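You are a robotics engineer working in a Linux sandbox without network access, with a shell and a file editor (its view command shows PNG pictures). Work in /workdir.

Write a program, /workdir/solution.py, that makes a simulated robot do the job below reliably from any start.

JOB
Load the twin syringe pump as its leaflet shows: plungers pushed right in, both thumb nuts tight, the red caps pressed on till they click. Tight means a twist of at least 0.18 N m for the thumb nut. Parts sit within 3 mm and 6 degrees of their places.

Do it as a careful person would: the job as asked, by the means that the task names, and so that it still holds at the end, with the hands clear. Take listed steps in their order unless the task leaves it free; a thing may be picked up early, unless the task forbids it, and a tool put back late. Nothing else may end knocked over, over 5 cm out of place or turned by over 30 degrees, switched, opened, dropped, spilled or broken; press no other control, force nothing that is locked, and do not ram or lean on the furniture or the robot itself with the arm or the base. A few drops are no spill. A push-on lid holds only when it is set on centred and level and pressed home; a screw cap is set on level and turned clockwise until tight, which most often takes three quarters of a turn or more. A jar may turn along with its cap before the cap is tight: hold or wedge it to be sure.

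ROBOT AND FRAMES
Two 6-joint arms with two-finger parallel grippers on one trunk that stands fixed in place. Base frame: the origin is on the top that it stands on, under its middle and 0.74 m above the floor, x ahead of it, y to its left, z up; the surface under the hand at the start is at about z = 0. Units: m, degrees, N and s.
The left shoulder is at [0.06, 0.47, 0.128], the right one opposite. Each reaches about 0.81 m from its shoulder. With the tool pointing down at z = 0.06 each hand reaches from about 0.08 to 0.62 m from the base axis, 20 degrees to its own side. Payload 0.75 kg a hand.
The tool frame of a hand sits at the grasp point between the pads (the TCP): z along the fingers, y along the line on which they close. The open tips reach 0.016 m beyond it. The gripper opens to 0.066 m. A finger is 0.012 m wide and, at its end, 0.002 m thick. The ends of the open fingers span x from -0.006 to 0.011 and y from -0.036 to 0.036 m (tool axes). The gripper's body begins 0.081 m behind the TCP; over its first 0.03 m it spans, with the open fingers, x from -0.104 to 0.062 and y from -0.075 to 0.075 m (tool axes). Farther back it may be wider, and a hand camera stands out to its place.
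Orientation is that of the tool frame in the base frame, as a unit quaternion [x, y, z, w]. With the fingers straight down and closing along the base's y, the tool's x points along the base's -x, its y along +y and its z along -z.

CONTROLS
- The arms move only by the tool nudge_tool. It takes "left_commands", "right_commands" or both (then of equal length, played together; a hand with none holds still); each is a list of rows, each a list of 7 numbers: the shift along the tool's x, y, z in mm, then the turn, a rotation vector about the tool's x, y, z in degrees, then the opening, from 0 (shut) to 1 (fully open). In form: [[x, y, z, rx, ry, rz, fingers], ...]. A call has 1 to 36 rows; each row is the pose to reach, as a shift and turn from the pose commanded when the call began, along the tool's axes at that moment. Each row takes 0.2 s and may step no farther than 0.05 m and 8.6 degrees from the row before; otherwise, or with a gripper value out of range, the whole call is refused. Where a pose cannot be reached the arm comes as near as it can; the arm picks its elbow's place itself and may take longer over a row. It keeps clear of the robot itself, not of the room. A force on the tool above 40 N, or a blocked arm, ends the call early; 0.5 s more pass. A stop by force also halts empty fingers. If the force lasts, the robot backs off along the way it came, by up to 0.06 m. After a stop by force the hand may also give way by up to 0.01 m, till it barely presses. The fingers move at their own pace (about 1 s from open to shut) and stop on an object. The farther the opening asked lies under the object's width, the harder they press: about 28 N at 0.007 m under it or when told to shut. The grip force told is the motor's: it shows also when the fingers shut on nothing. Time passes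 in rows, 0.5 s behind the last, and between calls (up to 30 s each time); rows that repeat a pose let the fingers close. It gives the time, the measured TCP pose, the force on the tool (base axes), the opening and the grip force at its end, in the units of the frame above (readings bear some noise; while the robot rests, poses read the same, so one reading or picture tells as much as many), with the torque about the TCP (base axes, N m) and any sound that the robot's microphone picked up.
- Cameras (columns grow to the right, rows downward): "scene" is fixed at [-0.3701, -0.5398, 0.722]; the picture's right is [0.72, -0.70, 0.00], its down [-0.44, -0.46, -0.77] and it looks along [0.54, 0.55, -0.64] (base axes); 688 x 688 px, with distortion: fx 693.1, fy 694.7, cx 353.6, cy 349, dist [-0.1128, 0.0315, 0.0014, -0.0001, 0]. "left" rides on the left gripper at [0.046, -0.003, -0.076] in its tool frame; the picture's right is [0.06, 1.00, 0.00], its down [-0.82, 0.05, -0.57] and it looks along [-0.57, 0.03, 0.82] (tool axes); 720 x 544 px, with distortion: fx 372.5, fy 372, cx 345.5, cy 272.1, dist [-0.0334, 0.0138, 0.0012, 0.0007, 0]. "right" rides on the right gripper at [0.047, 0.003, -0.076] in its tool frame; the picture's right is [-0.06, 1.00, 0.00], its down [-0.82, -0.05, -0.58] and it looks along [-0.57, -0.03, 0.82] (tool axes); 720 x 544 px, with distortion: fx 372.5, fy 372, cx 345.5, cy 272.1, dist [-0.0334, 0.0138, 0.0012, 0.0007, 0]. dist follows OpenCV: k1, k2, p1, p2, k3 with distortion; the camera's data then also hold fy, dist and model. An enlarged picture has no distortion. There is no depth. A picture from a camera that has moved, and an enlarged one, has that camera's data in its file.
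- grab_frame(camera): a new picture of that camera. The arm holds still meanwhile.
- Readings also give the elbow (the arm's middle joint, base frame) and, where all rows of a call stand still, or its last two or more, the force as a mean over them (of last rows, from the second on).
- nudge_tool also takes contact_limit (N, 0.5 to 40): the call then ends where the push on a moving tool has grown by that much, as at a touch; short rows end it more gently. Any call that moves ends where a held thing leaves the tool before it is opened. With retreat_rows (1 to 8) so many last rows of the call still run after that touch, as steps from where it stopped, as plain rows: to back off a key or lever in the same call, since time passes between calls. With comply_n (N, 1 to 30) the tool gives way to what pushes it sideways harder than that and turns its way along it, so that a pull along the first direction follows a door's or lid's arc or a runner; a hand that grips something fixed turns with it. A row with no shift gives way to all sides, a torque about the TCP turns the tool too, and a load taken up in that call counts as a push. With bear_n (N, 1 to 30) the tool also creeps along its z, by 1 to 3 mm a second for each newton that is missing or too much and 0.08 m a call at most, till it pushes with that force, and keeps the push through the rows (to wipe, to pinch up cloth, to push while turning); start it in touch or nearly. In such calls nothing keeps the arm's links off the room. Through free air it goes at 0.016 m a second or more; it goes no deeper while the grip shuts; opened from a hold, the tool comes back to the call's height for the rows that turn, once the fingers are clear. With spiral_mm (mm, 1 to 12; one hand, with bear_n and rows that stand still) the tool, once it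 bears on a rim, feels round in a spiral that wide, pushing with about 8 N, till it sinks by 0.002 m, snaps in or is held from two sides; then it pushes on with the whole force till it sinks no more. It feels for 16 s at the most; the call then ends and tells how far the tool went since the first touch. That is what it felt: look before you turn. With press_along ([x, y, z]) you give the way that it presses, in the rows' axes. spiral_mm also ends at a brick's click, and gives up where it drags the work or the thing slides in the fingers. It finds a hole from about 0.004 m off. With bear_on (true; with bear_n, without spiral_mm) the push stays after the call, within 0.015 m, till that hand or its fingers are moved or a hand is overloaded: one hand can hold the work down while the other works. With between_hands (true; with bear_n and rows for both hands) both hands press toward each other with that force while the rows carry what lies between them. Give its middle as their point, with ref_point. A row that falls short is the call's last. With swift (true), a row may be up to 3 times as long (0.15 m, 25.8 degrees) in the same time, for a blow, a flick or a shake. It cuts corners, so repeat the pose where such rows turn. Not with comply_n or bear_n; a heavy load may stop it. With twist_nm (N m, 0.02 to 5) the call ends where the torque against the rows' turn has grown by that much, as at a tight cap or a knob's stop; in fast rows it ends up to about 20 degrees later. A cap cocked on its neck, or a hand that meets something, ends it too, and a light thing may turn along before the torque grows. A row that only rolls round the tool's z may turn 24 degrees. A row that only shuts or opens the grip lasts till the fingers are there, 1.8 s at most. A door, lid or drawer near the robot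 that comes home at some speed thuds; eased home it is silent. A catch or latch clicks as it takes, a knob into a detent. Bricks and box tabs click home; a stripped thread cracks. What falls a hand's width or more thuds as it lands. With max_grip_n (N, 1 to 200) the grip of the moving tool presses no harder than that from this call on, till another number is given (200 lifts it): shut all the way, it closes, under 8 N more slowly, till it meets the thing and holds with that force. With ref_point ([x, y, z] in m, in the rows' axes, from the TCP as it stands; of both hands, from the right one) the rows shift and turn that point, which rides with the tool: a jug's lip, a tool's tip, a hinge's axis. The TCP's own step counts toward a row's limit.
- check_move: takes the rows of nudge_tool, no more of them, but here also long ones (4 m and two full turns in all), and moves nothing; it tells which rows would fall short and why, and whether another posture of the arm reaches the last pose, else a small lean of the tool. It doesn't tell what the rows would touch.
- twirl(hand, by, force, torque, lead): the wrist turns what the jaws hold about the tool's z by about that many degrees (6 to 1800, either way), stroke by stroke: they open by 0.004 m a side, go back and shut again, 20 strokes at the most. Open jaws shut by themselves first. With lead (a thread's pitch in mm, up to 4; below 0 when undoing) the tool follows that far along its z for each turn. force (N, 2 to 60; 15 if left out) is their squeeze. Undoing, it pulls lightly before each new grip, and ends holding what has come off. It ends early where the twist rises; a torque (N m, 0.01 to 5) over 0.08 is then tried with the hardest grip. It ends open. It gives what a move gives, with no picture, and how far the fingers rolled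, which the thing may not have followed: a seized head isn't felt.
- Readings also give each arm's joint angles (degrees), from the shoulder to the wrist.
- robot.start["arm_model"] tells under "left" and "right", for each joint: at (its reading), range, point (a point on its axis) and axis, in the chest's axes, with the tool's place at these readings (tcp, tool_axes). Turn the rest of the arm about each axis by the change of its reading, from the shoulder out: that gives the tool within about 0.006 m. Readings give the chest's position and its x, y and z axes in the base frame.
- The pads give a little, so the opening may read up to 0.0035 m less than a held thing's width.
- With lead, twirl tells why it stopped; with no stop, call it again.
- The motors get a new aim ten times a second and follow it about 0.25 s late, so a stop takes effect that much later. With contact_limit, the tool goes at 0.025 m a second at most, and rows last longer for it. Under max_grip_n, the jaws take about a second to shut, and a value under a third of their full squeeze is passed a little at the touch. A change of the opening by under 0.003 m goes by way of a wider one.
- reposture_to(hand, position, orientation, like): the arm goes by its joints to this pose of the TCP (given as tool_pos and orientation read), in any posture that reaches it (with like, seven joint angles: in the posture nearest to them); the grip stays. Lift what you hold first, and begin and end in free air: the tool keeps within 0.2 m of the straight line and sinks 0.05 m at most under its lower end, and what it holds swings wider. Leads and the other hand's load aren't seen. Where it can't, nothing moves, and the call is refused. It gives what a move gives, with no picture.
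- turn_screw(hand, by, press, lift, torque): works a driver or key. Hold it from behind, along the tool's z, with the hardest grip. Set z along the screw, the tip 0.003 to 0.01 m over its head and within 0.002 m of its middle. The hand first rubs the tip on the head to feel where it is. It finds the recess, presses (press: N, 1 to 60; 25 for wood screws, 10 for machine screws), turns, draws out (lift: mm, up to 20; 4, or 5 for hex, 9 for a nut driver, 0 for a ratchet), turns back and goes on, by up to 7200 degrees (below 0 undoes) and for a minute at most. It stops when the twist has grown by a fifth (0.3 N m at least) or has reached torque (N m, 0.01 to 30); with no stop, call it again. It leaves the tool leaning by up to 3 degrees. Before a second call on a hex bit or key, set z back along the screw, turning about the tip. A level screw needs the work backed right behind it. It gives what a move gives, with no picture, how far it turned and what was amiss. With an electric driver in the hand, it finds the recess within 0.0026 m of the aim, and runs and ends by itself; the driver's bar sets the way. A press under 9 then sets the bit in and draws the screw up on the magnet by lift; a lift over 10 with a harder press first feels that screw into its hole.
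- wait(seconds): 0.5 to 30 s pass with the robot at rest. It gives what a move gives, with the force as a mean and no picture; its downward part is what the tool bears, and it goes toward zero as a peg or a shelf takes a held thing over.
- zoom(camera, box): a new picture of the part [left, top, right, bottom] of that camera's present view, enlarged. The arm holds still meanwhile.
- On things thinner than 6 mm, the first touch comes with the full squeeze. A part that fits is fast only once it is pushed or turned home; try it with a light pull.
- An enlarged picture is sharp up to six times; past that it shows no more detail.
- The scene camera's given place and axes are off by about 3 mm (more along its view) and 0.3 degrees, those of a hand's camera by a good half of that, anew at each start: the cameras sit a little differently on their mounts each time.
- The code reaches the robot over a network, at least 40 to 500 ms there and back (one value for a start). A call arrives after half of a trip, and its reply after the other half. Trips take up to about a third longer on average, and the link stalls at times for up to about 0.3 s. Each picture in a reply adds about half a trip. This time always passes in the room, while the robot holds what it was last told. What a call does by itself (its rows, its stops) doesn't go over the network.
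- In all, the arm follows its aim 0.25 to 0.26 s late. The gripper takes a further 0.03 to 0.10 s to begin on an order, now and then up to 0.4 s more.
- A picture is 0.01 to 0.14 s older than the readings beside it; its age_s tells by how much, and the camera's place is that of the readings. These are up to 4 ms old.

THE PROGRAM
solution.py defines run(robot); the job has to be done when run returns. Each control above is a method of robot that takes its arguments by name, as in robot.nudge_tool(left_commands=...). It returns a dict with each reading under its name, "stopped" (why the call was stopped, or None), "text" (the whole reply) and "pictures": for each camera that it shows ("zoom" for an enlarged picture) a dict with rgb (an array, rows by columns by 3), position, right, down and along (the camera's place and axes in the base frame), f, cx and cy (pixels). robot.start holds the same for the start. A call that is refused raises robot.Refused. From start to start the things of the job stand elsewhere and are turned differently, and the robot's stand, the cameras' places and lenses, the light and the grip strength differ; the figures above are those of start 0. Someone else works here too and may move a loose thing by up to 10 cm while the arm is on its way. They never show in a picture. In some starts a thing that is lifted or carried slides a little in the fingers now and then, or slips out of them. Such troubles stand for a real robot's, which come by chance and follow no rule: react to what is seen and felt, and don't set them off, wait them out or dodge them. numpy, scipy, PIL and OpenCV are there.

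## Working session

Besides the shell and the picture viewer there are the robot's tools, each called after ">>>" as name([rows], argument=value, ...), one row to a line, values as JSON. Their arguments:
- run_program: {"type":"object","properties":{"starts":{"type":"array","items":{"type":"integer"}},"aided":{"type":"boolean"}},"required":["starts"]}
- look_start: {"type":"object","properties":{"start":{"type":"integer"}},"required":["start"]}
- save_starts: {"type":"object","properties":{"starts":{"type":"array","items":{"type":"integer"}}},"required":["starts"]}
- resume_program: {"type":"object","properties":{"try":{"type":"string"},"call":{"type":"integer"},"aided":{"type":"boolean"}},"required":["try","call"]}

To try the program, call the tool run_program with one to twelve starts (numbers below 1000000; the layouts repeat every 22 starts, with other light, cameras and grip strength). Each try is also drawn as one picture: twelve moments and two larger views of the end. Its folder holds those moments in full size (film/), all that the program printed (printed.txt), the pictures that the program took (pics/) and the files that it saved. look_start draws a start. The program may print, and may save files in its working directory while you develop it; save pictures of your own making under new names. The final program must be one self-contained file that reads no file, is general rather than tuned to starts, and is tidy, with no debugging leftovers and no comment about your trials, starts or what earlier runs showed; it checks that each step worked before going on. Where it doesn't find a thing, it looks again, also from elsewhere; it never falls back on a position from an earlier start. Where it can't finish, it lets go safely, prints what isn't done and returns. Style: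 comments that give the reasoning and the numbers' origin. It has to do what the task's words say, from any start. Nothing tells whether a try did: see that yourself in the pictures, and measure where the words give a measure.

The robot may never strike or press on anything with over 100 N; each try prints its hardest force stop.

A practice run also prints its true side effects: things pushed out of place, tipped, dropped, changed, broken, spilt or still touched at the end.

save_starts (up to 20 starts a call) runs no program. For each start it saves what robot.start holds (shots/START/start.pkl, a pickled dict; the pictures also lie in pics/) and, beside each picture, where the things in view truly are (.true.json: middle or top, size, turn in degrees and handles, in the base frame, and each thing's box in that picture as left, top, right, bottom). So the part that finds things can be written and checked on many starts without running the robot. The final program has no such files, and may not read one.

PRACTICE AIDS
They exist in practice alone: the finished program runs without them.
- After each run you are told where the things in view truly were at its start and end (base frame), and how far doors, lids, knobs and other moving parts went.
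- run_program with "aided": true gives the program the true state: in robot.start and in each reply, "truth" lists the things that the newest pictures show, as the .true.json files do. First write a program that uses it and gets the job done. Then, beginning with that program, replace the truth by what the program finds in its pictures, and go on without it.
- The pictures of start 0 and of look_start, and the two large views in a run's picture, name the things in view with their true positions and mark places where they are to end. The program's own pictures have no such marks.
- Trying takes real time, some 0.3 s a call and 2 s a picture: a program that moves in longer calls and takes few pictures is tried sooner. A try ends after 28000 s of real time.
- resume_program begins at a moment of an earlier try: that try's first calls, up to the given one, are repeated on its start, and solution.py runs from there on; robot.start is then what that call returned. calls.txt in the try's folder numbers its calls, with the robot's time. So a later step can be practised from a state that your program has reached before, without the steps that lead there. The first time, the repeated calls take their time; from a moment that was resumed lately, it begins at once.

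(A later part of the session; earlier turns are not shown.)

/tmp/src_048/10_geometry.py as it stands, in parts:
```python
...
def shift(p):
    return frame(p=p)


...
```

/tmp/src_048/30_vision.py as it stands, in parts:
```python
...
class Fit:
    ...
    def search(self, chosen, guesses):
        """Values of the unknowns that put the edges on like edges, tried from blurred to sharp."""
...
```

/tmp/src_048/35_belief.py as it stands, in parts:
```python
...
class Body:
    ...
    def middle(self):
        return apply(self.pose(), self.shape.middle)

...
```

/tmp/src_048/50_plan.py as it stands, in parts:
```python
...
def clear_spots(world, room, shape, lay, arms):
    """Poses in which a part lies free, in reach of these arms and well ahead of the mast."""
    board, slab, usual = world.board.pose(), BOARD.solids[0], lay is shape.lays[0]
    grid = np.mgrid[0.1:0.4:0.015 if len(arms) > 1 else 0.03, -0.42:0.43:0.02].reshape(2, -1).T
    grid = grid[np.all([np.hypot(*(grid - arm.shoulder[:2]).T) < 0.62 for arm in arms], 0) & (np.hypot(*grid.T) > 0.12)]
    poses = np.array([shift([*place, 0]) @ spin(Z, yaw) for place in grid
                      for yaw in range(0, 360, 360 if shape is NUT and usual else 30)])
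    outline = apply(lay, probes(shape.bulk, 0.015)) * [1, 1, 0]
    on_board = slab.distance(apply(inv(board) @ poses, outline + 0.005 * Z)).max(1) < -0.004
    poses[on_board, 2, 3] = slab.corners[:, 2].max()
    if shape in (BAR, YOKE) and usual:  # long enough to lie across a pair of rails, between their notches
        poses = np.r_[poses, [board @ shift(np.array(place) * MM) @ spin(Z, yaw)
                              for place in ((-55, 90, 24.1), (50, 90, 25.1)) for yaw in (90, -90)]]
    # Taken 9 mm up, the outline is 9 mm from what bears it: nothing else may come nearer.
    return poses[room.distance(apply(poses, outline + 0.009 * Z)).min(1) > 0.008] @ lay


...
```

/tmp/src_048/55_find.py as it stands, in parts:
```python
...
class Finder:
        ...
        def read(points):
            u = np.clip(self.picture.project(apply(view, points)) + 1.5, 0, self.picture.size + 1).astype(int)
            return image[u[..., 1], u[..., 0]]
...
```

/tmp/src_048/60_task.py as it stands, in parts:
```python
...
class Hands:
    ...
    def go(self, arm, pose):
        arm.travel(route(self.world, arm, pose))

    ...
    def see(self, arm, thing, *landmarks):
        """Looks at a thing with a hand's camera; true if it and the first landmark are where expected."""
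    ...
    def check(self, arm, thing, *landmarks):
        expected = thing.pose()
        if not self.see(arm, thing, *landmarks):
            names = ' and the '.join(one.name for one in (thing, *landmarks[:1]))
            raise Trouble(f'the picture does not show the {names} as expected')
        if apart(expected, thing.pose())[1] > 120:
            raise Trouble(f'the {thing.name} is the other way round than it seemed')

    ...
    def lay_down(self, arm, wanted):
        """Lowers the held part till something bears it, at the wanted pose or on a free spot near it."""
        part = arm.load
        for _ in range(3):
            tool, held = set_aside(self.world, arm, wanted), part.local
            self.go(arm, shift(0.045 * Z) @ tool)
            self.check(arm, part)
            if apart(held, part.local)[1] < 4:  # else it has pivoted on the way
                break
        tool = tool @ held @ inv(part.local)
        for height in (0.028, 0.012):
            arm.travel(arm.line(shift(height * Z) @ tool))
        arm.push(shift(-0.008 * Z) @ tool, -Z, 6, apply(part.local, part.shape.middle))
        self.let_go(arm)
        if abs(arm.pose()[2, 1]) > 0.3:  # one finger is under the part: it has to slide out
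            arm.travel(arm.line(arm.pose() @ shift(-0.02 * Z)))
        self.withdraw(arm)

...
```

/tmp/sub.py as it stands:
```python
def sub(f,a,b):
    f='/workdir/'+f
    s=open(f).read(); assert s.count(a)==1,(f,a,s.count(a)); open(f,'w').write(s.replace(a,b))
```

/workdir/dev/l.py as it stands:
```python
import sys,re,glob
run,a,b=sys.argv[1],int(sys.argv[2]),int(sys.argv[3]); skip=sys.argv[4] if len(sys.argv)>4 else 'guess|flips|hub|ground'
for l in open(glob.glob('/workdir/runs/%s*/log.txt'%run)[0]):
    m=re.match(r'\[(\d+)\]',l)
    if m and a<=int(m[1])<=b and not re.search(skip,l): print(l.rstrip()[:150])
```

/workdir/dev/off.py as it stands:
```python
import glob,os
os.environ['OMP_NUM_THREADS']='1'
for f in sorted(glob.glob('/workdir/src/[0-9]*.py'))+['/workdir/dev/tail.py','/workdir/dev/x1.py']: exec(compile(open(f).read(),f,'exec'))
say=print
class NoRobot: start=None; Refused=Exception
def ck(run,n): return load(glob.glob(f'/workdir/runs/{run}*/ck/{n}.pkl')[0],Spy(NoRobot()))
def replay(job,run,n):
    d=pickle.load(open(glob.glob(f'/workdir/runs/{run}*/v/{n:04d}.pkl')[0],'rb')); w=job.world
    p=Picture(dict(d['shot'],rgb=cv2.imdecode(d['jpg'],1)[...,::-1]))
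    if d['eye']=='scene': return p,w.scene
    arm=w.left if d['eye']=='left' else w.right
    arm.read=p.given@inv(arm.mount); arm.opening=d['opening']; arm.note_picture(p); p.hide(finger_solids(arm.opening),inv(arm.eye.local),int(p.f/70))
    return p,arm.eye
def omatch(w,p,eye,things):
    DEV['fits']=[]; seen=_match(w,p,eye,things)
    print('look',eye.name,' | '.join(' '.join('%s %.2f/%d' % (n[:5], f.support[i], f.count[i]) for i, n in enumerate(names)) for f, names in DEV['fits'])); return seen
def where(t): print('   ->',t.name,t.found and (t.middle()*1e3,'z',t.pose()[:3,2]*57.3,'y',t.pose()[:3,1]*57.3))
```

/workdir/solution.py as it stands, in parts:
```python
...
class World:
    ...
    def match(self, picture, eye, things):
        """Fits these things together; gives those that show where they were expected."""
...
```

```bash
cd /workdir && python dev/l.py 048_start108 135 175 "guess|hub|ground" | cut -c1-170; echo; python dev/l.py 048_start109 715 765 "guess|hub" | cut -c1-170; grep -E "plan " runs/048_start109/log.txt | tail -5; echo;  python dev/l.py 048_start100 40 86 "guess|hub|ground" | cut -c1-170
```

```text
[137] look left board 0.82/279 clamp 0.96/129 cam [-0.5  0.4  0.6  0.1 -0.   0.1] 0.1s
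[140] look left board 0.80/219 clamp 0.95/98 cam [ 0.2  0.  -0.4 -0.1  0.1 -0.1] 0.1s
[140] held [ 2.   0.1 17.8] 0.0148 32.8
[142] look left pump 0.86/282 board 0.37/59 clamp 0.94/69 | pump 0.85/284 clamp 0.94/69 cam [-0.9 -0.3 -0.3 -0.1 -0.   0. ] 0.6s
[142] align [ 1.2 -0.3 -3.4] [ 0.8 -0.4  0.3]
[144] look left pump 0.86/279 board 0.83/14 clamp 0.95/77 cam [-0.  -0.2 -0.2 -0.1 -0.1  0.1] 0.2s
[144] align [0.5 0.8 0.1] [-0.1 -0.1  0.2]
[147] look left pump 0.82/279 board 0.95/3 clamp 0.95/78 | pump 0.82/277 clamp 0.95/77 cam [-0.3 -0.3  0.1  0.   0.  -0. ] 0.4s
[147] align [-0.2 -1.6  0.3] [-0.5  0.3 -0.5]
[149] look left pump 0.81/280 board 0.95/3 clamp 0.95/78 | pump 0.82/281 clamp 0.95/77 cam [-0.   0.1 -0.  -0.   0.  -0. ] 0.2s
[149] align [-0.2 -1.5  0.3] [-0.5  0.4 -0.6]
[151] look left pump 0.84/281 board 0.95/4 clamp 0.95/72 | pump 0.84/285 clamp 0.95/72 cam [-0.   0.  -0.1  0.   0.  -0. ] 0.3s
[151] align [-0.2  0.1  0.1] [-0.2  0.3 -0.4]
[152]    push left 22.4 borne 0.1 [ 1.4 -4.3  0. ] [ 0.4 -0.1  0.3] F [-1.2  2.9  4.4]
[153]    push left 22.3 borne 5.4 [ 1.4 -4.4  0. ] [ 0.4 -0.1  0.3] F [-0.1  1.2 11.7]
[154]    push left 22.6 borne 11.1 [ 1.7 -4.8  0. ] [ 0.6 -0.1  0.3] F [-2.7  2.9 17.3]
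[156] look left pump 0.86/297 board 0.96/6 clamp 0.95/68 cam [ 0.2 -0.1  0.1 -0.  -0.   0. ] 0.1s
[156]   == pushed short 21.5 aside 6.5
[157]    push left 25.4 borne 3.5 [ 3.  -7.1  0. ] [ 0.8  0.2 -0. ] F [ 2.4 -4.2  7.7]
[158]    push left 25.5 borne 8.6 [ 3.1 -6.8  0. ] [ 1.4 -0.2 -0.1] F [ 3.2 -2.9 15.4]
[159]    push left 25.5 borne 11.9 [ 3.3 -6.8  0. ] [ 1.4 -0.2 -0. ] F [ 1.5 -3.5 17.3]
[161] look left pump 0.88/298 board 0.78/10 clamp 0.94/60 cam [-0.2 -0.  -0.2  0.   0.  -0. ] 0.1s
[161]   == pushed short 22.9 aside 6.5
[164] look left pump 0.86/290 board 0.44/37 clamp 0.94/76 | pump 0.86/292 clamp 0.94/76 cam [-0.   0.1 -0.1 -0.  -0.   0. ] 1.0s
[164] align [-2.8 -0.8  0. ] [ 0.2 -1.3 -0.3]
[166] look left pump 0.85/286 board 0.86/10 clamp 0.94/74 cam [-0.   0.   0.2 -0.1  0.   0. ] 0.1s
[166] align [0.6 0.2 0.5] [-0.3 -0.   0.4]
[170] look left pump 0.81/285 board 0.95/4 clamp 0.95/77 | pump 0.81/285 clamp 0.95/77 cam [ 0.1 -0.2  0.1  0.   0.  -0. ] 0.3s
[170] align [ 0.  -0.3  0.3] [-0.2  0.3 -0. ]
[171]    push left 21.3 borne 0.5 [ 0.6 -2.2 -0. ] [ 0.3  0.  -0.1] F [ 0.1 -2.5  2.9]
[172]    push left 17.7 borne -0.4 [ 0.4 -2.2  0. ] [-0.   0.  -0.1] F [-2.4 -0.1  1.6]
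[173]    push left 14.9 borne 0.9 [ 1.  -2.6 -0. ] [-0.   0.  -0.2] F [ 0.  -0.7  4.4]
[174]    push left 10.0 borne 1.8 [ 0.8 -2.2 -0. ] [-0.   0.1 -0.2] F [-0.3 -0.5  3. ]
[175]    push left 2.2 borne 1.2 [ 0.8 -1.4 -0. ] [-0.3  0.1 -0.2] F [0.1 0.4 4.8]

[718]    ground cap [-0.4  0. ] -1.5 doubt 0 up [ 0.2  0.2 57.3]
[718] look right pump 0.96/17 cap 0.92/40 cam [-0.4  0.5 -0.5 -0.  -0.1 -0.1] 0.1s
[718] plan cap cost 0.3 left grip 16 gape 17 False
[723] look left pump 0.96/13 board 0.00/0 cap 0.05/35 | pump 0.96/13 cap 0.05/35 | pump 0.97/12 cam [ 0.3 -0.2  0.1  0.1  0.   0. ] 0.4s
[723] TROUBLE the picture does not show the cap as expected
[723] CHECKPOINT seat 8 cap
[726] look scene pump 0.86/137 board 0.81/183 cam [-0.  -0.  -0.1 -0.   0.  -0. ] 0.1s
[729] look left pump 0.95/75 board 0.64/118 cam [-1.3  0.3  0.  -0.2  0.   0.1] 0.3s
[729]    ground cap [17.5 -0.7] -1.6 doubt 14 up [-0.   3.5 57.2]
[732] look left pump 0.97/38 board 0.37/18 | pump 0.97/37 cam [-0.2  0.4 -0.1 -0.   0.   0.1] 0.2s
[732]    ground cap [16.4 -0.7] -1.8 doubt 14 up [-0.5  4.6 57.1]
[732] look left cap 0.92/20 cam [ 0.3  0.1 -0.3  0.   0.  -0. ] 0.1s
[733]    ground cap [10.2 -0.6] -2.3 doubt 14 up [ 2.2  5.9 56.9]
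[733] look left cap 0.89/87 cam [ 0.1  0.1 -0.3  0.  -0.   0. ] 0.1s
[733] groove -1.199999999999998 0.6152060359837492
[733] TROUBLE no hand can take the cap as it lies
[733] CHECKPOINT seat 8 cap
[736] look scene pump 0.87/136 board 0.80/184 cam [ 0.  -0.1 -0.1 -0.  -0.   0. ] 0.1s
[739] look left pump 0.87/85 board 0.65/51 cam [-0.1 -0.3 -0.8 -0.2  0.2 -0.2] 0.1s
[739]    ground cap [14.2 -0.5] -2.3 doubt 14 up [-0.  -3.4 57.2]
[743] look right pump 0.94/49 cam [ 0.1 -0.5  0.9 -0.1  0.1  0.2] 0.0s
[743]    ground cap [15.5 -0.6] -2.4 doubt 14 up [-0.1 -5.  57.1]
[743] look right cap 0.96/20 cam [-0.1  0.  -0.2  0.  -0.   0. ] 0.1s
[744]    ground cap [14.7 -0.6] -1.8 doubt 14 up [ 3.2 -2.2 57.2]
[744] look right cap 0.95/89 cam [-0.2  0.  -0.2 -0.  -0.  -0. ] 0.1s
[744] groove 2.100000000000005 0.31634679020516215
[744] plan cap cost 4.0 right grip 5 gape 17 [325. -11.   6.   0.   0.   1.]
[747]    ground cap [0.3 0. ] -0.7 doubt 0 up [-0.  -0.2 57.3]
[747] look right pump 0.00/0 board 0.91/274 cap 0.93/32 | board 0.91/273 cap 0.93/32 cam [-0.9 -1.1 -0.2  0.4 -0.1 -0.1] 0.2s
[750]    ground cap [0.3 0. ] -0.7 doubt 0 up [-0.  -0.2 57.3]
[750] look right board 0.91/236 cap 0.91/45 cam [-0.5  0.4  0.   0.2 -0.   0. ] 0.1s
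[754]    ground cap [0.3 0. ] -0.8 doubt 0 up [-0.  -0.3 57.3]
[754] look right board 0.90/207 cap 0.90/54 cam [-0.2 -0.4 -0.3 -0.1  0.   0.1] 0.1s
[757] look right board 0.91/211 cap 0.85/27 cam [ 2.  -0.1  0.   0.1  0.3  0.2] 0.1s
[757] held [14.6 -0.3  8.5] 0.0117 32.6
[759] look right pump 0.97/23 cap 0.86/30 cam [-0.6  0.9  0.4 -0.3 -0.3  0.1] 0.0s
[762]    push left 13.8 borne -2.6 [-1.3 -0.9  0. ] [0.1 0.1 0.2] F [1.3 2.1 3.4]
[763]    push left 8.7 borne -3.1 [-1.7 -1.3  0. ] [0.  0.1 0. ] F [-0.5  0.4  3. ]
[764]    push left 8.6 borne 0.9 [-0.9  0.5  0. ] [ 0.3 -0.3 -0.1] F [ 0.7  1.2 10.7]
[765]    push left 8.5 borne 3.4 [-0.7  1.1  0. ] [ 0.4 -0.6 -0.1] F [ 1.  -1.9 14.5]
[718] plan cap cost 0.3 left grip 16 gape 17 False
[744] plan cap cost 4.0 right grip 5 gape 17 [325. -11.   6.   0.   0.   1.]
[771] plan cap cost 3.0 left grip 4 gape 17 False
[816] plan cap cost 10.5 left grip 22 gape 6 [315.5 390.5   6.    0.    0.    1. ]
[850] plan cap cost 0.7 left grip 16 gape 17 False

[45] look right pump 0.50/27 board 0.85/195 barre 0.87/108 cam [ 0.2 -0.6  0.8 -0.1 -0.3 -0.1] 0.9s
[45] held [48.4  0.2 -0.7] 0.0181 32.9
[47] look right pump 0.72/176 barre 0.88/99 cam [ 1.3 -1.7  2.3  0.5  1.   0.5] 0.1s
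[47] align [ 5.3 -0.4 -2.4] [-1.4  0.4 -1.5]
[49] look right pump 0.88/195 barre 0.81/97 cam [ 2.6 -0.9  1.6 -0.2 -0.6 -0.2] 0.1s
[49] align [ 2.  -0.9  1. ] [0.8 0.1 0.5]
[56] look right pump 0.86/173 barre 0.84/102 cam [ 0.6 -0.3  0.   0.  -0.1 -0. ] 0.1s
[56] align [1.2 0.1 0.1] [-0.3  0.   0.1]
[59] look right pump 0.87/176 barre 0.86/95 cam [ 0.2  0.   0.2 -0.  -0.  -0. ] 0.1s
[59] align [ 0.2  0.4 -0.3] [ 0.   0.1 -0. ]
[60]    push left 12.1 borne 0.6 [-0.3  1.8  0. ] [-0.  -0.4  0.1] F [-0.1  7.2  2. ]
[61]    push left 11.1 borne 2.1 [-0.3  2.   0. ] [-0.1 -0.5  0.1] F [ 0.3 10.4  2. ]
[62]    push left 9.4 borne 3.1 [-0.2  2.5 -0. ] [-0.  -0.6  0.1] F [0.8 8.9 4.1]
[63]    push left 7.4 borne 3.8 [-0.1  3.1 -0. ] [ 0.  -0.8  0. ] F [ 0.3 10.2  5.3]
[64]    push left 4.3 borne 4.6 [ 0.   3.2 -0. ] [ 0.1 -0.8  0. ] F [0.  8.5 3.6]
[65]    push left 3.2 borne 7.2 [ 0.2  4.7 -0. ] [ 0.1 -1.4  0. ] F [ 0.6 14.5  9.3]
[66]    push left 3.0 borne 9.1 [ 0.   5.3 -0. ] [ 0.1 -1.7  0. ] F [ 1.4 13.  10.8]
[67]    push left 2.8 borne 9.8 [-0.1  5.4 -0. ] [ 0.  -2.   0.1] F [ 0.8 13.5 10.4]
[68]    push left 2.6 borne 10.3 [-0.1  5.6 -0. ] [ 0.  -2.1  0.1] F [ 1.1 12.6 11.9]
[70] look right pump 0.86/132 barre 0.80/109 cam [ 0.  -0.3  0.1  0.   0.1  0. ] 0.2s
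[70]   == pushed short 3.2 aside 5.9
[71]    push left 6.4 borne -1.1 [ 0.1  3.7 -0. ] [ 0.2 -0.3  0. ] F [ 1.3 15.2  5.7]
[72]    push left 6.2 borne 1.0 [ 0.1  3.5 -0. ] [ 0.2 -0.5  0. ] F [ 0.5 14.   8. ]
[73]    push left 5.9 borne 3.0 [-0.   3.7 -0. ] [ 0.2 -0.8  0.1] F [-0.3 10.3 10.5]
[74]    push left 5.4 borne 5.0 [ 0.1  4.2 -0. ] [ 0.2 -1.3  0. ] F [ 1.   9.2 11.7]
[75]    push left 5.4 borne 7.8 [ 0.1  4.3 -0. ] [ 0.2 -1.3  0. ] F [-0.7  0.2 12.4]
[76]    push left 5.0 borne 9.3 [ 0.1  5.3 -0. ] [ 0.2 -1.6 -0.1] F [ 1.4  8.3 15.5]
[77]    push left 4.6 borne 9.9 [ 0.2  6.2 -0. ] [ 0.2 -2.   0. ] F [-0.2  7.1 15.3]
[78]    push left 4.5 borne 10.4 [ 0.2  6.5 -0. ] [ 0.2 -2.1  0. ] F [ 0.   7.4 15.4]
[80] look right pump 0.84/132 barre 0.73/114 cam [ 0.7 -0.5  1.1  0.   0.1  0.1] 0.2s
[80]   == pushed short 2.4 aside 6.6
[83] look right pump 0.86/133 barre 0.82/106 cam [ 0.6 -0.4  0.1  0.1  0.1 -0. ] 0.1s
[84] TROUBLE the barrel sits in the hand so that it cannot go to its place
[84] CHECKPOINT seat 0 barrel
[86] look right pump 0.76/71 board 0.76/162 barre 0.69/142 cam [-1.  -0.5 -0.6  0.   0.2  0.2] 0.8s
```

```bash
cd /workdir && cat > /tmp/t31.py <<'EOF'
import glob,re,numpy as np
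for d in sorted(glob.glob('/workdir/runs/04[48]_*')):
    L=open(d+'/log.txt').read().splitlines(); seat=None; out=[]; cur=None
    for l in L:
        m=re.search(r'CHECKPOINT seat (\d+)',l)
        if m: seat=int(m[1]); cur=None
        if seat in (3,7):
            if ' align ' in l: cur=[]
            m=re.search(r'push left (\S+) borne (\S+)',l)
            if m and cur is not None: cur.append('%s/%s'%(m[1],m[2]))
            m=re.search(r'pushed short (\S+)',l)
            if m and cur is not None: out.append(' '.join(cur)+' => '+m[1]); cur=[]
    print(d[-12:],' || '.join(out))
EOF
python /tmp/t31.py; cat > /tmp/t32.py <<'EOF'
import glob,re,numpy as np,collections
c=collections.Counter()
for d in sorted(glob.glob('/workdir/runs/04[248]_*')):
    n=int(d.split('start')[1])%22; p=np.array([180,120])+({5:[0,100],15:[0,100],20:[0,100],12:[-50,-50]}.get(n,[0,0]))
    for l in open(d+'/log.txt'):
        m=re.search(r'plan (.*) cost.*\[(.*)\]',l)
        if m:
            v=np.array(m[2].split(),float)[:2]-p; g=np.hypot(*np.maximum(np.abs(v)-[62.5,125],0))
            if g<60: c[m[1],int(g//5*5)]+=1
print(sorted(c.items()))
EOF
python /tmp/t32.py
```

```text
/044_start47 3.7/-1.1 3.0/1.8 -1.3/0.1 => -1.8 || 5.9/0.9 4.4/2.0 2.7/2.7 0.4/3.5 => -0.8
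/044_start53 4.9/-2.2 2.2/-1.6 0.4/-0.5 => -0.5 || 5.6/-1.3 5.1/0.1 5.2/2.1 5.0/4.1 5.2/6.4 3.3/7.3 1.0/7.7 1.0/8.7 1.0/9.7 1.1/10.4 => -0.5
/044_start66 8.0/-0.8 4.9/-0.2 1.7/0.9 0.7/2.5 0.7/3.6 0.7/5.2 0.7/6.9 0.7/8.4 0.6/9.4 0.5/10.8 => -1.1 || 11.2/0.9 7.1/-0.4 5.4/0.8 4.9/3.3 2.5/4.8 0.7/5.7 0.7/6.3 0.7/7.2 0.7/8.0 0.6/8.9 0.5/9.3 0.5/9.9 0.5/10.3 => -0.3
/044_start67 3.9/-1.6 0.7/-2.1 0.7/-0.3 0.7/1.1 0.7/2.8 0.7/4.1 0.7/5.5 0.7/7.2 0.6/8.5 0.6/9.7 0.5/11.0 => -1.2 || 5.2/-1.7 5.2/0.2 4.9/1.8 3.1/2.7 0.7/3.4 0.7/4.3 0.7/4.9 0.7/5.8 0.7/6.7 0.7/7.5 0.8/8.3 0.8/9.1 0.8/9.9 0.8/10.3 => -0.5
/044_start70 7.8/0.4 4.9/0.5 4.2/4.0 -1.2/2.3 => -1.4 || 4.6/-1.2 3.8/0.4 2.2/1.3 0.1/1.8 => -1.1
/044_start71 5.8/0.4 5.1/4.7 0.0/0.9 => -1.1 || 6.0/0.3 4.2/1.9 0.2/0.7 => -0.8
/044_start72 6.2/0.5 3.7/1.2 0.8/1.0 -0.2/1.5 => -1.4 || 9.9/1.9 4.2/0.2 0.4/0.0 => -0.3
/044_start76 7.6/-0.4 5.4/0.7 2.9/1.8 0.3/3.0 => -1.4 || 8.7/0.7 4.6/-0.2 3.0/1.1 0.7/2.2 0.7/2.9 0.7/3.9 0.7/4.7 0.7/5.3 0.8/6.0 0.8/6.9 0.8/7.6 0.8/8.3 0.8/9.2 0.8/9.9 0.8/10.5 => -0.5
048_start100 7.2/1.7 5.6/3.5 5.0/6.0 -0.1/3.9 => -1.3 || 4.8/0.2 1.0/-0.5 1.0/0.8 1.0/2.2 1.0/3.3 0.9/4.7 0.9/5.7 0.9/7.0 0.9/8.2 0.9/9.5 0.9/10.6 => -0.2
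048_start101 5.8/0.0 3.3/0.7 -1.0/-0.7 => -2.0 || 7.7/0.4 5.3/0.9 2.2/0.9 0.8/1.9 0.7/2.8 0.7/3.5 0.7/4.3 0.7/5.2 0.7/6.0 0.7/6.6 0.8/7.3 0.8/8.3 0.8/9.0 0.8/10.0 0.7/10.2 => -0.3
048_start102 2.9/-1.8 0.9/-0.9 -0.1/-0.3 => -1.4 || 4.2/-1.9 3.8/-0.1 2.1/1.1 1.7/2.8 0.8/3.9 0.7/4.6 0.7/5.3 0.7/6.2 0.7/7.2 0.7/7.5 0.7/8.4 0.8/9.1 0.8/9.8 0.8/10.5 => -0.4
048_start103 3.8/-2.3 0.7/-2.4 -0.4/-2.4 => -1.4 || 6.0/-1.0 4.6/1.4 2.7/3.8 0.5/5.3 => -0.6
048_start104 6.4/1.1 2.5/-0.1 0.0/0.6 => -1.5 || 6.7/-0.4 4.3/-0.2 0.7/-0.6 0.7/0.3 0.8/1.0 0.8/1.8 0.8/2.7 0.8/3.5 0.8/4.2 0.9/5.2 0.8/5.9 0.9/7.0 0.9/8.1 0.9/8.6 0.9/9.7 0.9/10.2 => -0.2
048_start105 5.6/-1.9 3.3/-0.3 0.2/0.8 => -1.2 || 4.1/-1.6 0.2/-2.5 => -0.3
048_start106 6.7/-0.4 3.9/-0.4 0.5/0.3 0.5/1.7 0.5/3.2 0.5/4.6 0.5/6.0 0.5/7.2 0.4/8.3 => -0.9 || 8.3/0.4 7.8/2.4 4.3/1.9 1.3/2.4 0.5/2.9 0.6/3.4 0.5/4.0 => -0.6
048_start107 4.0/-2.1 2.4/-0.4 0.9/1.6 -0.7/1.4 => -2.0 || 6.5/-0.5 5.8/1.0 5.4/2.5 5.0/4.4 2.6/4.7 1.0/5.6 0.9/6.3 1.0/7.2 0.9/8.1 0.9/9.0 1.0/10.2 => -0.8
048_start108 7.1/0.4 4.2/0.6 0.8/0.5 -0.5/0.4 => -1.5 || 4.2/-1.0 -0.2/-2.8 => -0.8
048_start109 5.6/-0.7 3.3/-0.3 1.3/2.4 1.3/5.0 1.3/7.2 1.3/9.0 1.2/11.1 => -1.1 || 5.7/-0.1 6.0/2.4 4.4/3.2 2.4/3.7 2.2/5.8 0.2/6.2 => -0.5
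/048_start83 5.1/-0.5 3.8/1.7 -0.4/0.2 => -2.0 || 7.8/1.5 6.9/3.0 4.5/3.4 3.4/4.6 0.6/4.8 0.6/5.6 0.6/6.0 0.6/6.7 0.6/7.4 0.6/8.1 0.6/8.9 0.6/9.5 0.6/10.2 => -0.5
/048_start99 7.4/-0.1 5.0/0.7 1.8/0.7 -0.4/0.9 => -1.8 || 7.0/0.2 3.7/-0.3 0.8/0.5 0.8/1.4 0.8/2.2 0.8/2.9 0.8/3.9 0.8/4.8 0.8/5.5 0.8/6.3 0.8/7.3 0.8/8.2 0.8/9.2 0.8/9.9 0.9/10.4 => 1.0
[(('cap', 45), 10), (('cap', 55), 4), (('clamp bar', 35), 1), (('clamp bar', 50), 2), (('thumb nut', 20), 1), (('thumb nut', 25), 4), (('thumb nut', 35), 6), (('thumb nut', 40), 5), (('thumb nut', 50), 2)]
```

```bash
cd /workdir/dev && cat > /tmp/e6.py <<'EOF'
from sub import sub
sub('src/60_task.py','''            self.go(arm, shift(0.045 * Z) @ tool)
            self.check(arm, part)
''','''            self.go(arm, shift(0.045 * Z) @ tool)
            self.see(arm, part)  # where it shows badly it still goes down, by feel
''')
sub('src/50_plan.py','''    """Poses in which a part lies free, in reach of these arms and well ahead of the mast."""
''','''    """Poses in which a part lies free and in reach of these arms: not by the mast, nor between it and the pump."""
''')
sub('src/50_plan.py','''    grid = grid[np.all([np.hypot(*(grid - arm.shoulder[:2]).T) < 0.62 for arm in arms], 0) & (np.hypot(*grid.T) > 0.12)]
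''','''    grid = grid[cdist(grid, [arm.shoulder[:2] for arm in arms]).max(1) < 0.62]
    grid = grid[cdist(grid, [(0, 0), world.pump.middle()[:2] / 2]).min(1) > 0.12]
''')
EOF
PYTHONPATH=. python /tmp/e6.py; cat /tmp/t21.py; cd ..; cat build.sh; cat dev/unused.py | head -30
```

```text
exec(open('/workdir/dev/off.py').read())
np.set_printoptions(precision=1, suppress=True, linewidth=200)
import sys,time
for r in sys.argv[1:]:
    d=glob.glob(f'/workdir/runs/{r}')[0]; log=open(d+'/log.txt').read().split('\n')
    for n in sorted(int(f[:-4]) for f in os.listdir(d+'/ck') if f.endswith('pkl')):
        job=ck(r,n); w=job.world
        if job.troubled or any(a.load for a in w.arms): continue
        seat=SEATS[len(job.done)]; part=job.choose(seat)
        if not part.found: continue
        old=[l for l in log if l.startswith('[%d] plan'%n)]
        out=[]; say=lambda *a: out.append(' '.join(map(str,a))); t=time.time()
        try: plan(w,part,job.goal(seat),job.approach(seat),True)
        except Trouble as e: out.append(str(e))
        o=old[0].split(' ',1)[1] if old else ''
        if not out or o!=out[0]: print(r,n,'%.1fs'%(time.time()-t),'\n   old',o,'\n   new',out and out[0],flush=True)
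#!/bin/bash
# ./build.sh            -> final solution.py (say lines stripped);  ./build.sh x.py -> dev build with tail + experiment
cd /workdir
python - "$@" <<'PY'
import sys,glob,re
parts=[open(f).read().strip('\n') for f in sorted(glob.glob('src/[0-9]*.py'))]
if len(sys.argv)>1: parts+=[open('dev/tail.py').read()]+[open(f).read() for f in sys.argv[1:]]
s='\n\n\n'.join(parts)+'\n'
if len(sys.argv)==1:
    s=''.join(l for l in s.splitlines(True) if not re.match(r'\s*(if [^:]*: )?say\(',l))
    assert 'say(' not in s
compile(s,'solution.py','exec'); open('solution.py','w').write(s)
PY
import ast,collections
s=open('/workdir/solution.py').read(); t=ast.parse(s)
loads=collections.Counter(n.id for n in ast.walk(t) if isinstance(n,ast.Name) and isinstance(n.ctx,ast.Load))
attrs=collections.Counter(n.attr for n in ast.walk(t) if isinstance(n,ast.Attribute) and isinstance(n.ctx,ast.Load))
for n in ast.walk(t):
    if isinstance(n,(ast.FunctionDef,ast.ClassDef)) and not loads[n.name] and not attrs[n.name] and n.name not in('run','__init__'): print('unused def',n.name)
    if isinstance(n,ast.Attribute) and isinstance(n.ctx,ast.Store) and not attrs[n.attr]: print('unused attr',n.attr,n.lineno)
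    if isinstance(n,ast.FunctionDef):
        L={m.id for m in ast.walk(n) if isinstance(m,ast.Name) and isinstance(m.ctx,ast.Load)}
        for m in ast.walk(n):
            if isinstance(m,ast.Name) and isinstance(m.ctx,ast.Store) and m.id not in L and m.id!='_': print('unused local',n.name,m.id,m.lineno)
        for a in n.args.args:
            if a.arg not in L and a.arg!='self': print('unused arg',n.name,a.arg)
for n in t.body:
    if isinstance(n,ast.Assign):
        for m in ast.walk(n):
            if isinstance(m,ast.Name) and isinstance(m.ctx,ast.Store) and not loads[m.id]: print('unused global',m.id)
import builtins
defined={n.id for n in ast.walk(t) if isinstance(n,ast.Name) and isinstance(n.ctx,ast.Store)}|{n.name for n in ast.walk(t) if isinstance(n,(ast.FunctionDef,ast.ClassDef))}|{a.arg for n in ast.walk(t) if isinstance(n,ast.arguments) for a in n.args+([n.vararg] if n.vararg else [])+([n.kwarg] if n.kwarg else [])}|{(a.asname or a.name) for n in ast.walk(t) if isinstance(n,(ast.Import,ast.ImportFrom)) for a in n.names}|{n.name for n in ast.walk(t) if isinstance(n,ast.ExceptHandler)}
print('undefined',[k for k in loads if k not in defined and not hasattr(builtins,k)])
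```

```bash
cd /workdir/dev && (timeout 500 python /tmp/t21.py 048_start100 048_start101 048_start102 048_start103 048_start104 048_start83 > /tmp/o2.txt 2>&1 &  timeout 500 python /tmp/t21.py 048_start105 048_start106 048_start107 048_start108 048_start109 048_start99 044_start66 044_start72 > /tmp/o3.txt 2>&1; wait); cat /tmp/o2.txt /tmp/o3.txt | cut -c1-150; cd ..; ./build.sh; python dev/unused.py; awk 'length>120{print FILENAME": "FNR}' solution.py; for s in 83 99 100 101 102 103 104 105 106 107 108 109; do echo -n "$s: "; grep -B0 -E "^\[[0-9]+\] [-0-9.e]+ \[0" runs/048_start$s/log.txt | python -c "
import sys,re,numpy as np
o=[]
for l in sys.stdin:
    t=np.array(eval(l[l.index(' [0'):]),float); m=max(np.convolve(t,np.ones(3)/3,'valid'))
    if m>.15: o.append('%s:%.2f'%(l.split()[0],m))
print(*o)"; done
```

```text
048_start102 188 0.3s 
   old plan thumb nut cost 3.2 right grip 0 gape 17 [115. -40.   0.   0.   0.   1.] 
   new plan thumb nut cost 3.2 right grip 0 gape 17 [220. -40.   0.   0.   0.   1.]
048_start102 822 1.7s 
   old plan cap cost 4.4 right grip 6 gape 17 [115. -51.   6.   0.   0.   1.] 
   new plan cap cost 4.6 right grip 6 gape 17 [250. -51.   6.   0.   0.   1.]
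048_start102 873 1.6s 
   old plan cap cost 4.0 right grip 6 gape 17 [115. -51.   6.   0.   0.   1.] 
   new plan cap cost 4.1 right grip 6 gape 17 [250. -51.   6.   0.   0.   1.]
048_start104 133 1.3s 
   old plan clamp bar cost 4.8 right grip 6 gape 17 [ 128.  -100.7   24.1   -0.     0.     1. ] 
   new plan clamp bar cost 4.8 right grip 6 gape 17 [ 128.  -100.7   24.1    0.    -0.     1. ]
048_start106 117 1.1s 
   old plan clamp bar cost 4.6 right grip 15 gape 17 [ 110.9 -113.8   24.2   -0.     0.     1. ] 
   new plan clamp bar cost 4.6 right grip 15 gape 17 [ 110.9 -113.8   24.2    0.    -0.     1. ]
044_start66 116 1.6s 
   old plan clamp bar cost 4.4 right grip 5 gape 17 [  98.7 -114.6   24.    -0.    -0.     1. ] 
   new plan clamp bar cost 4.4 right grip 5 gape 17 [  98.7 -114.6   24.     0.     0.     1. ]
044_start66 508 0.1s 
   old plan yoke cost 4.5 right grip 16 gape 17 [  91.3 -114.6   23.9    0.     0.     1. ] 
   new plan yoke cost 3.3 right grip 6 gape 17 False
044_start66 728 1.2s 
   old plan cap cost 4.4 right grip 5 gape 17 [ 100.  -131.    15.7    0.     0.     1. ] 
   new plan cap cost 4.3 right grip 5 gape 17 [280. -31.   6.   0.   0.   1.]
044_start66 789 1.6s 
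   old plan cap cost 4.4 right grip 5 gape 17 [ 100.  -131.    15.7    0.     0.     1. ] 
   new plan cap cost 4.3 right grip 5 gape 17 [280. -31.   6.   0.   0.   1.]
044_start72 186 0.3s 
   old plan thumb nut cost 4.0 right grip 0 gape 17 [115. -40.   0.   0.   0.   1.] 
   new plan thumb nut cost 4.0 right grip 0 gape 17 [265. -20.   0.   0.   0.   1.]
044_start72 696 1.6s 
   old plan cap cost 4.2 right grip 6 gape 17 [115. -51.   6.   0.   0.   1.] 
   new plan cap cost 4.4 right grip 5 gape 17 [295. -51.   6.   0.   0.   1.]
044_start72 751 1.5s 
   old plan cap cost 4.2 right grip 6 gape 17 [115. -51.   6.   0.   0.   1.] 
   new plan cap cost 4.4 right grip 5 gape 17 [295. -51.   6.   0.   0.   1.]
undefined []
83: 99: 100: 101: 102: 103: 104: 105: 106: 107: 108: 109: Traceback (most recent call last):
  File "<string>", line 5, in <module>
    t=np.array(eval(l[l.index(' [0'):]),float); m=max(np.convolve(t,np.ones(3)/3,'valid'))
                      ~~~~~~~^^^^^^^
ValueError: substring not found
Traceback (most recent call last):
  File "<string>", line 5, in <module>
    t=np.array(eval(l[l.index(' [0'):]),float); m=max(np.convolve(t,np.ones(3)/3,'valid'))
                      ~~~~~~~^^^^^^^
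ValueError: substring not found
Traceback (most recent call last):
  File "<string>", line 5, in <module>
    t=np.array(eval(l[l.index(' [0'):]),float); m=max(np.convolve(t,np.ones(3)/3,'valid'))
                      ~~~~~~~^^^^^^^
ValueError: substring not found
Traceback (most recent call last):
  File "<string>", line 5, in <module>
    t=np.array(eval(l[l.index(' [0'):]),float); m=max(np.convolve(t,np.ones(3)/3,'valid'))
                      ~~~~~~~^^^^^^^
ValueError: substring not found
Traceback (most recent call last):
  File "<string>", line 5, in <module>
    t=np.array(eval(l[l.index(' [0'):]),float); m=max(np.convolve(t,np.ones(3)/3,'valid'))
                      ~~~~~~~^^^^^^^
ValueError: substring not found
Traceback (most recent call last):
  File "<string>", line 5, in <module>
    t=np.array(eval(l[l.index(' [0'):]),float); m=max(np.convolve(t,np.ones(3)/3,'valid'))
                      ~~~~~~~^^^^^^^
ValueError: substring not found
Traceback (most recent call last):
  File "<string>", line 5, in <module>
    t=np.array(eval(l[l.index(' [0'):]),float); m=max(np.convolve(t,np.ones(3)/3,'valid'))
                      ~~~~~~~^^^^^^^
ValueError: substring not found
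Traceback (most recent call last):
  File "<string>", line 5, in <module>
    t=np.array(eval(l[l.index(' [0'):]),float); m=max(np.convolve(t,np.ones(3)/3,'valid'))
                      ~~~~~~~^^^^^^^
ValueError: substring not found
Traceback (most recent call last):
  File "<string>", line 5, in <module>
    t=np.array(eval(l[l.index(' [0'):]),float); m=max(np.convolve(t,np.ones(3)/3,'valid'))
                      ~~~~~~~^^^^^^^
ValueError: substring not found
Traceback (most recent call last):
  File "<string>", line 5, in <module>
    t=np.array(eval(l[l.index(' [0'):]),float); m=max(np.convolve(t,np.ones(3)/3,'valid'))
                      ~~~~~~~^^^^^^^
ValueError: substring not found
Traceback (most recent call last):
  File "<string>", line 5, in <module>
    t=np.array(eval(l[l.index(' [0'):]),float); m=max(np.convolve(t,np.ones(3)/3,'valid'))
                      ~~~~~~~^^^^^^^
ValueError: substring not found
Traceback (most recent call last):
  File "<string>", line 5, in <module>
    t=np.array(eval(l[l.index(' [0'):]),float); m=max(np.convolve(t,np.ones(3)/3,'valid'))
                      ~~~~~~~^^^^^^^
ValueError: substring not found
```

```bash
cd /workdir && cat > dev/tq.py <<'EOF'
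import sys,re,glob,numpy as np
for d in sorted(glob.glob('/workdir/runs/%s_*'%sys.argv[1])):
    o=[]
    for l in open(d+'/log.txt'):
        m=re.match(r'\[(\d+)\] (-?[\d.e-]+) (\[-?0\.0, .*\])$',l.strip())
        if m:
            t=np.array(eval(m[3]),float); k=max(np.convolve(t,np.ones(3)/3,'valid'))
            if k>.15: o.append('%s:%.2f'%(m[1],k))
    print(d[-12:],*o)
EOF
python dev/tq.py 048; rm -rf /tmp/src_049; cp -r src /tmp/src_049; cp solution.py /tmp/solution_049.py; grep -c "" solution.py
```

```text
048_start100 425:0.28 731:0.29
048_start101 364:0.27 770:0.27
048_start102 413:0.29 819:0.29
048_start103 420:0.28 824:0.27
048_start104 399:0.30 719:0.27
048_start105 523:0.26 541:0.28 1019:0.24 1033:0.34
048_start106 388:0.28 702:0.27
048_start107 396:0.28 716:0.29
048_start108 408:0.27 793:0.29
048_start109 372:0.27 687:0.27
/048_start83 396:0.27 746:0.28
/048_start99 394:0.32 702:0.28
2239
```

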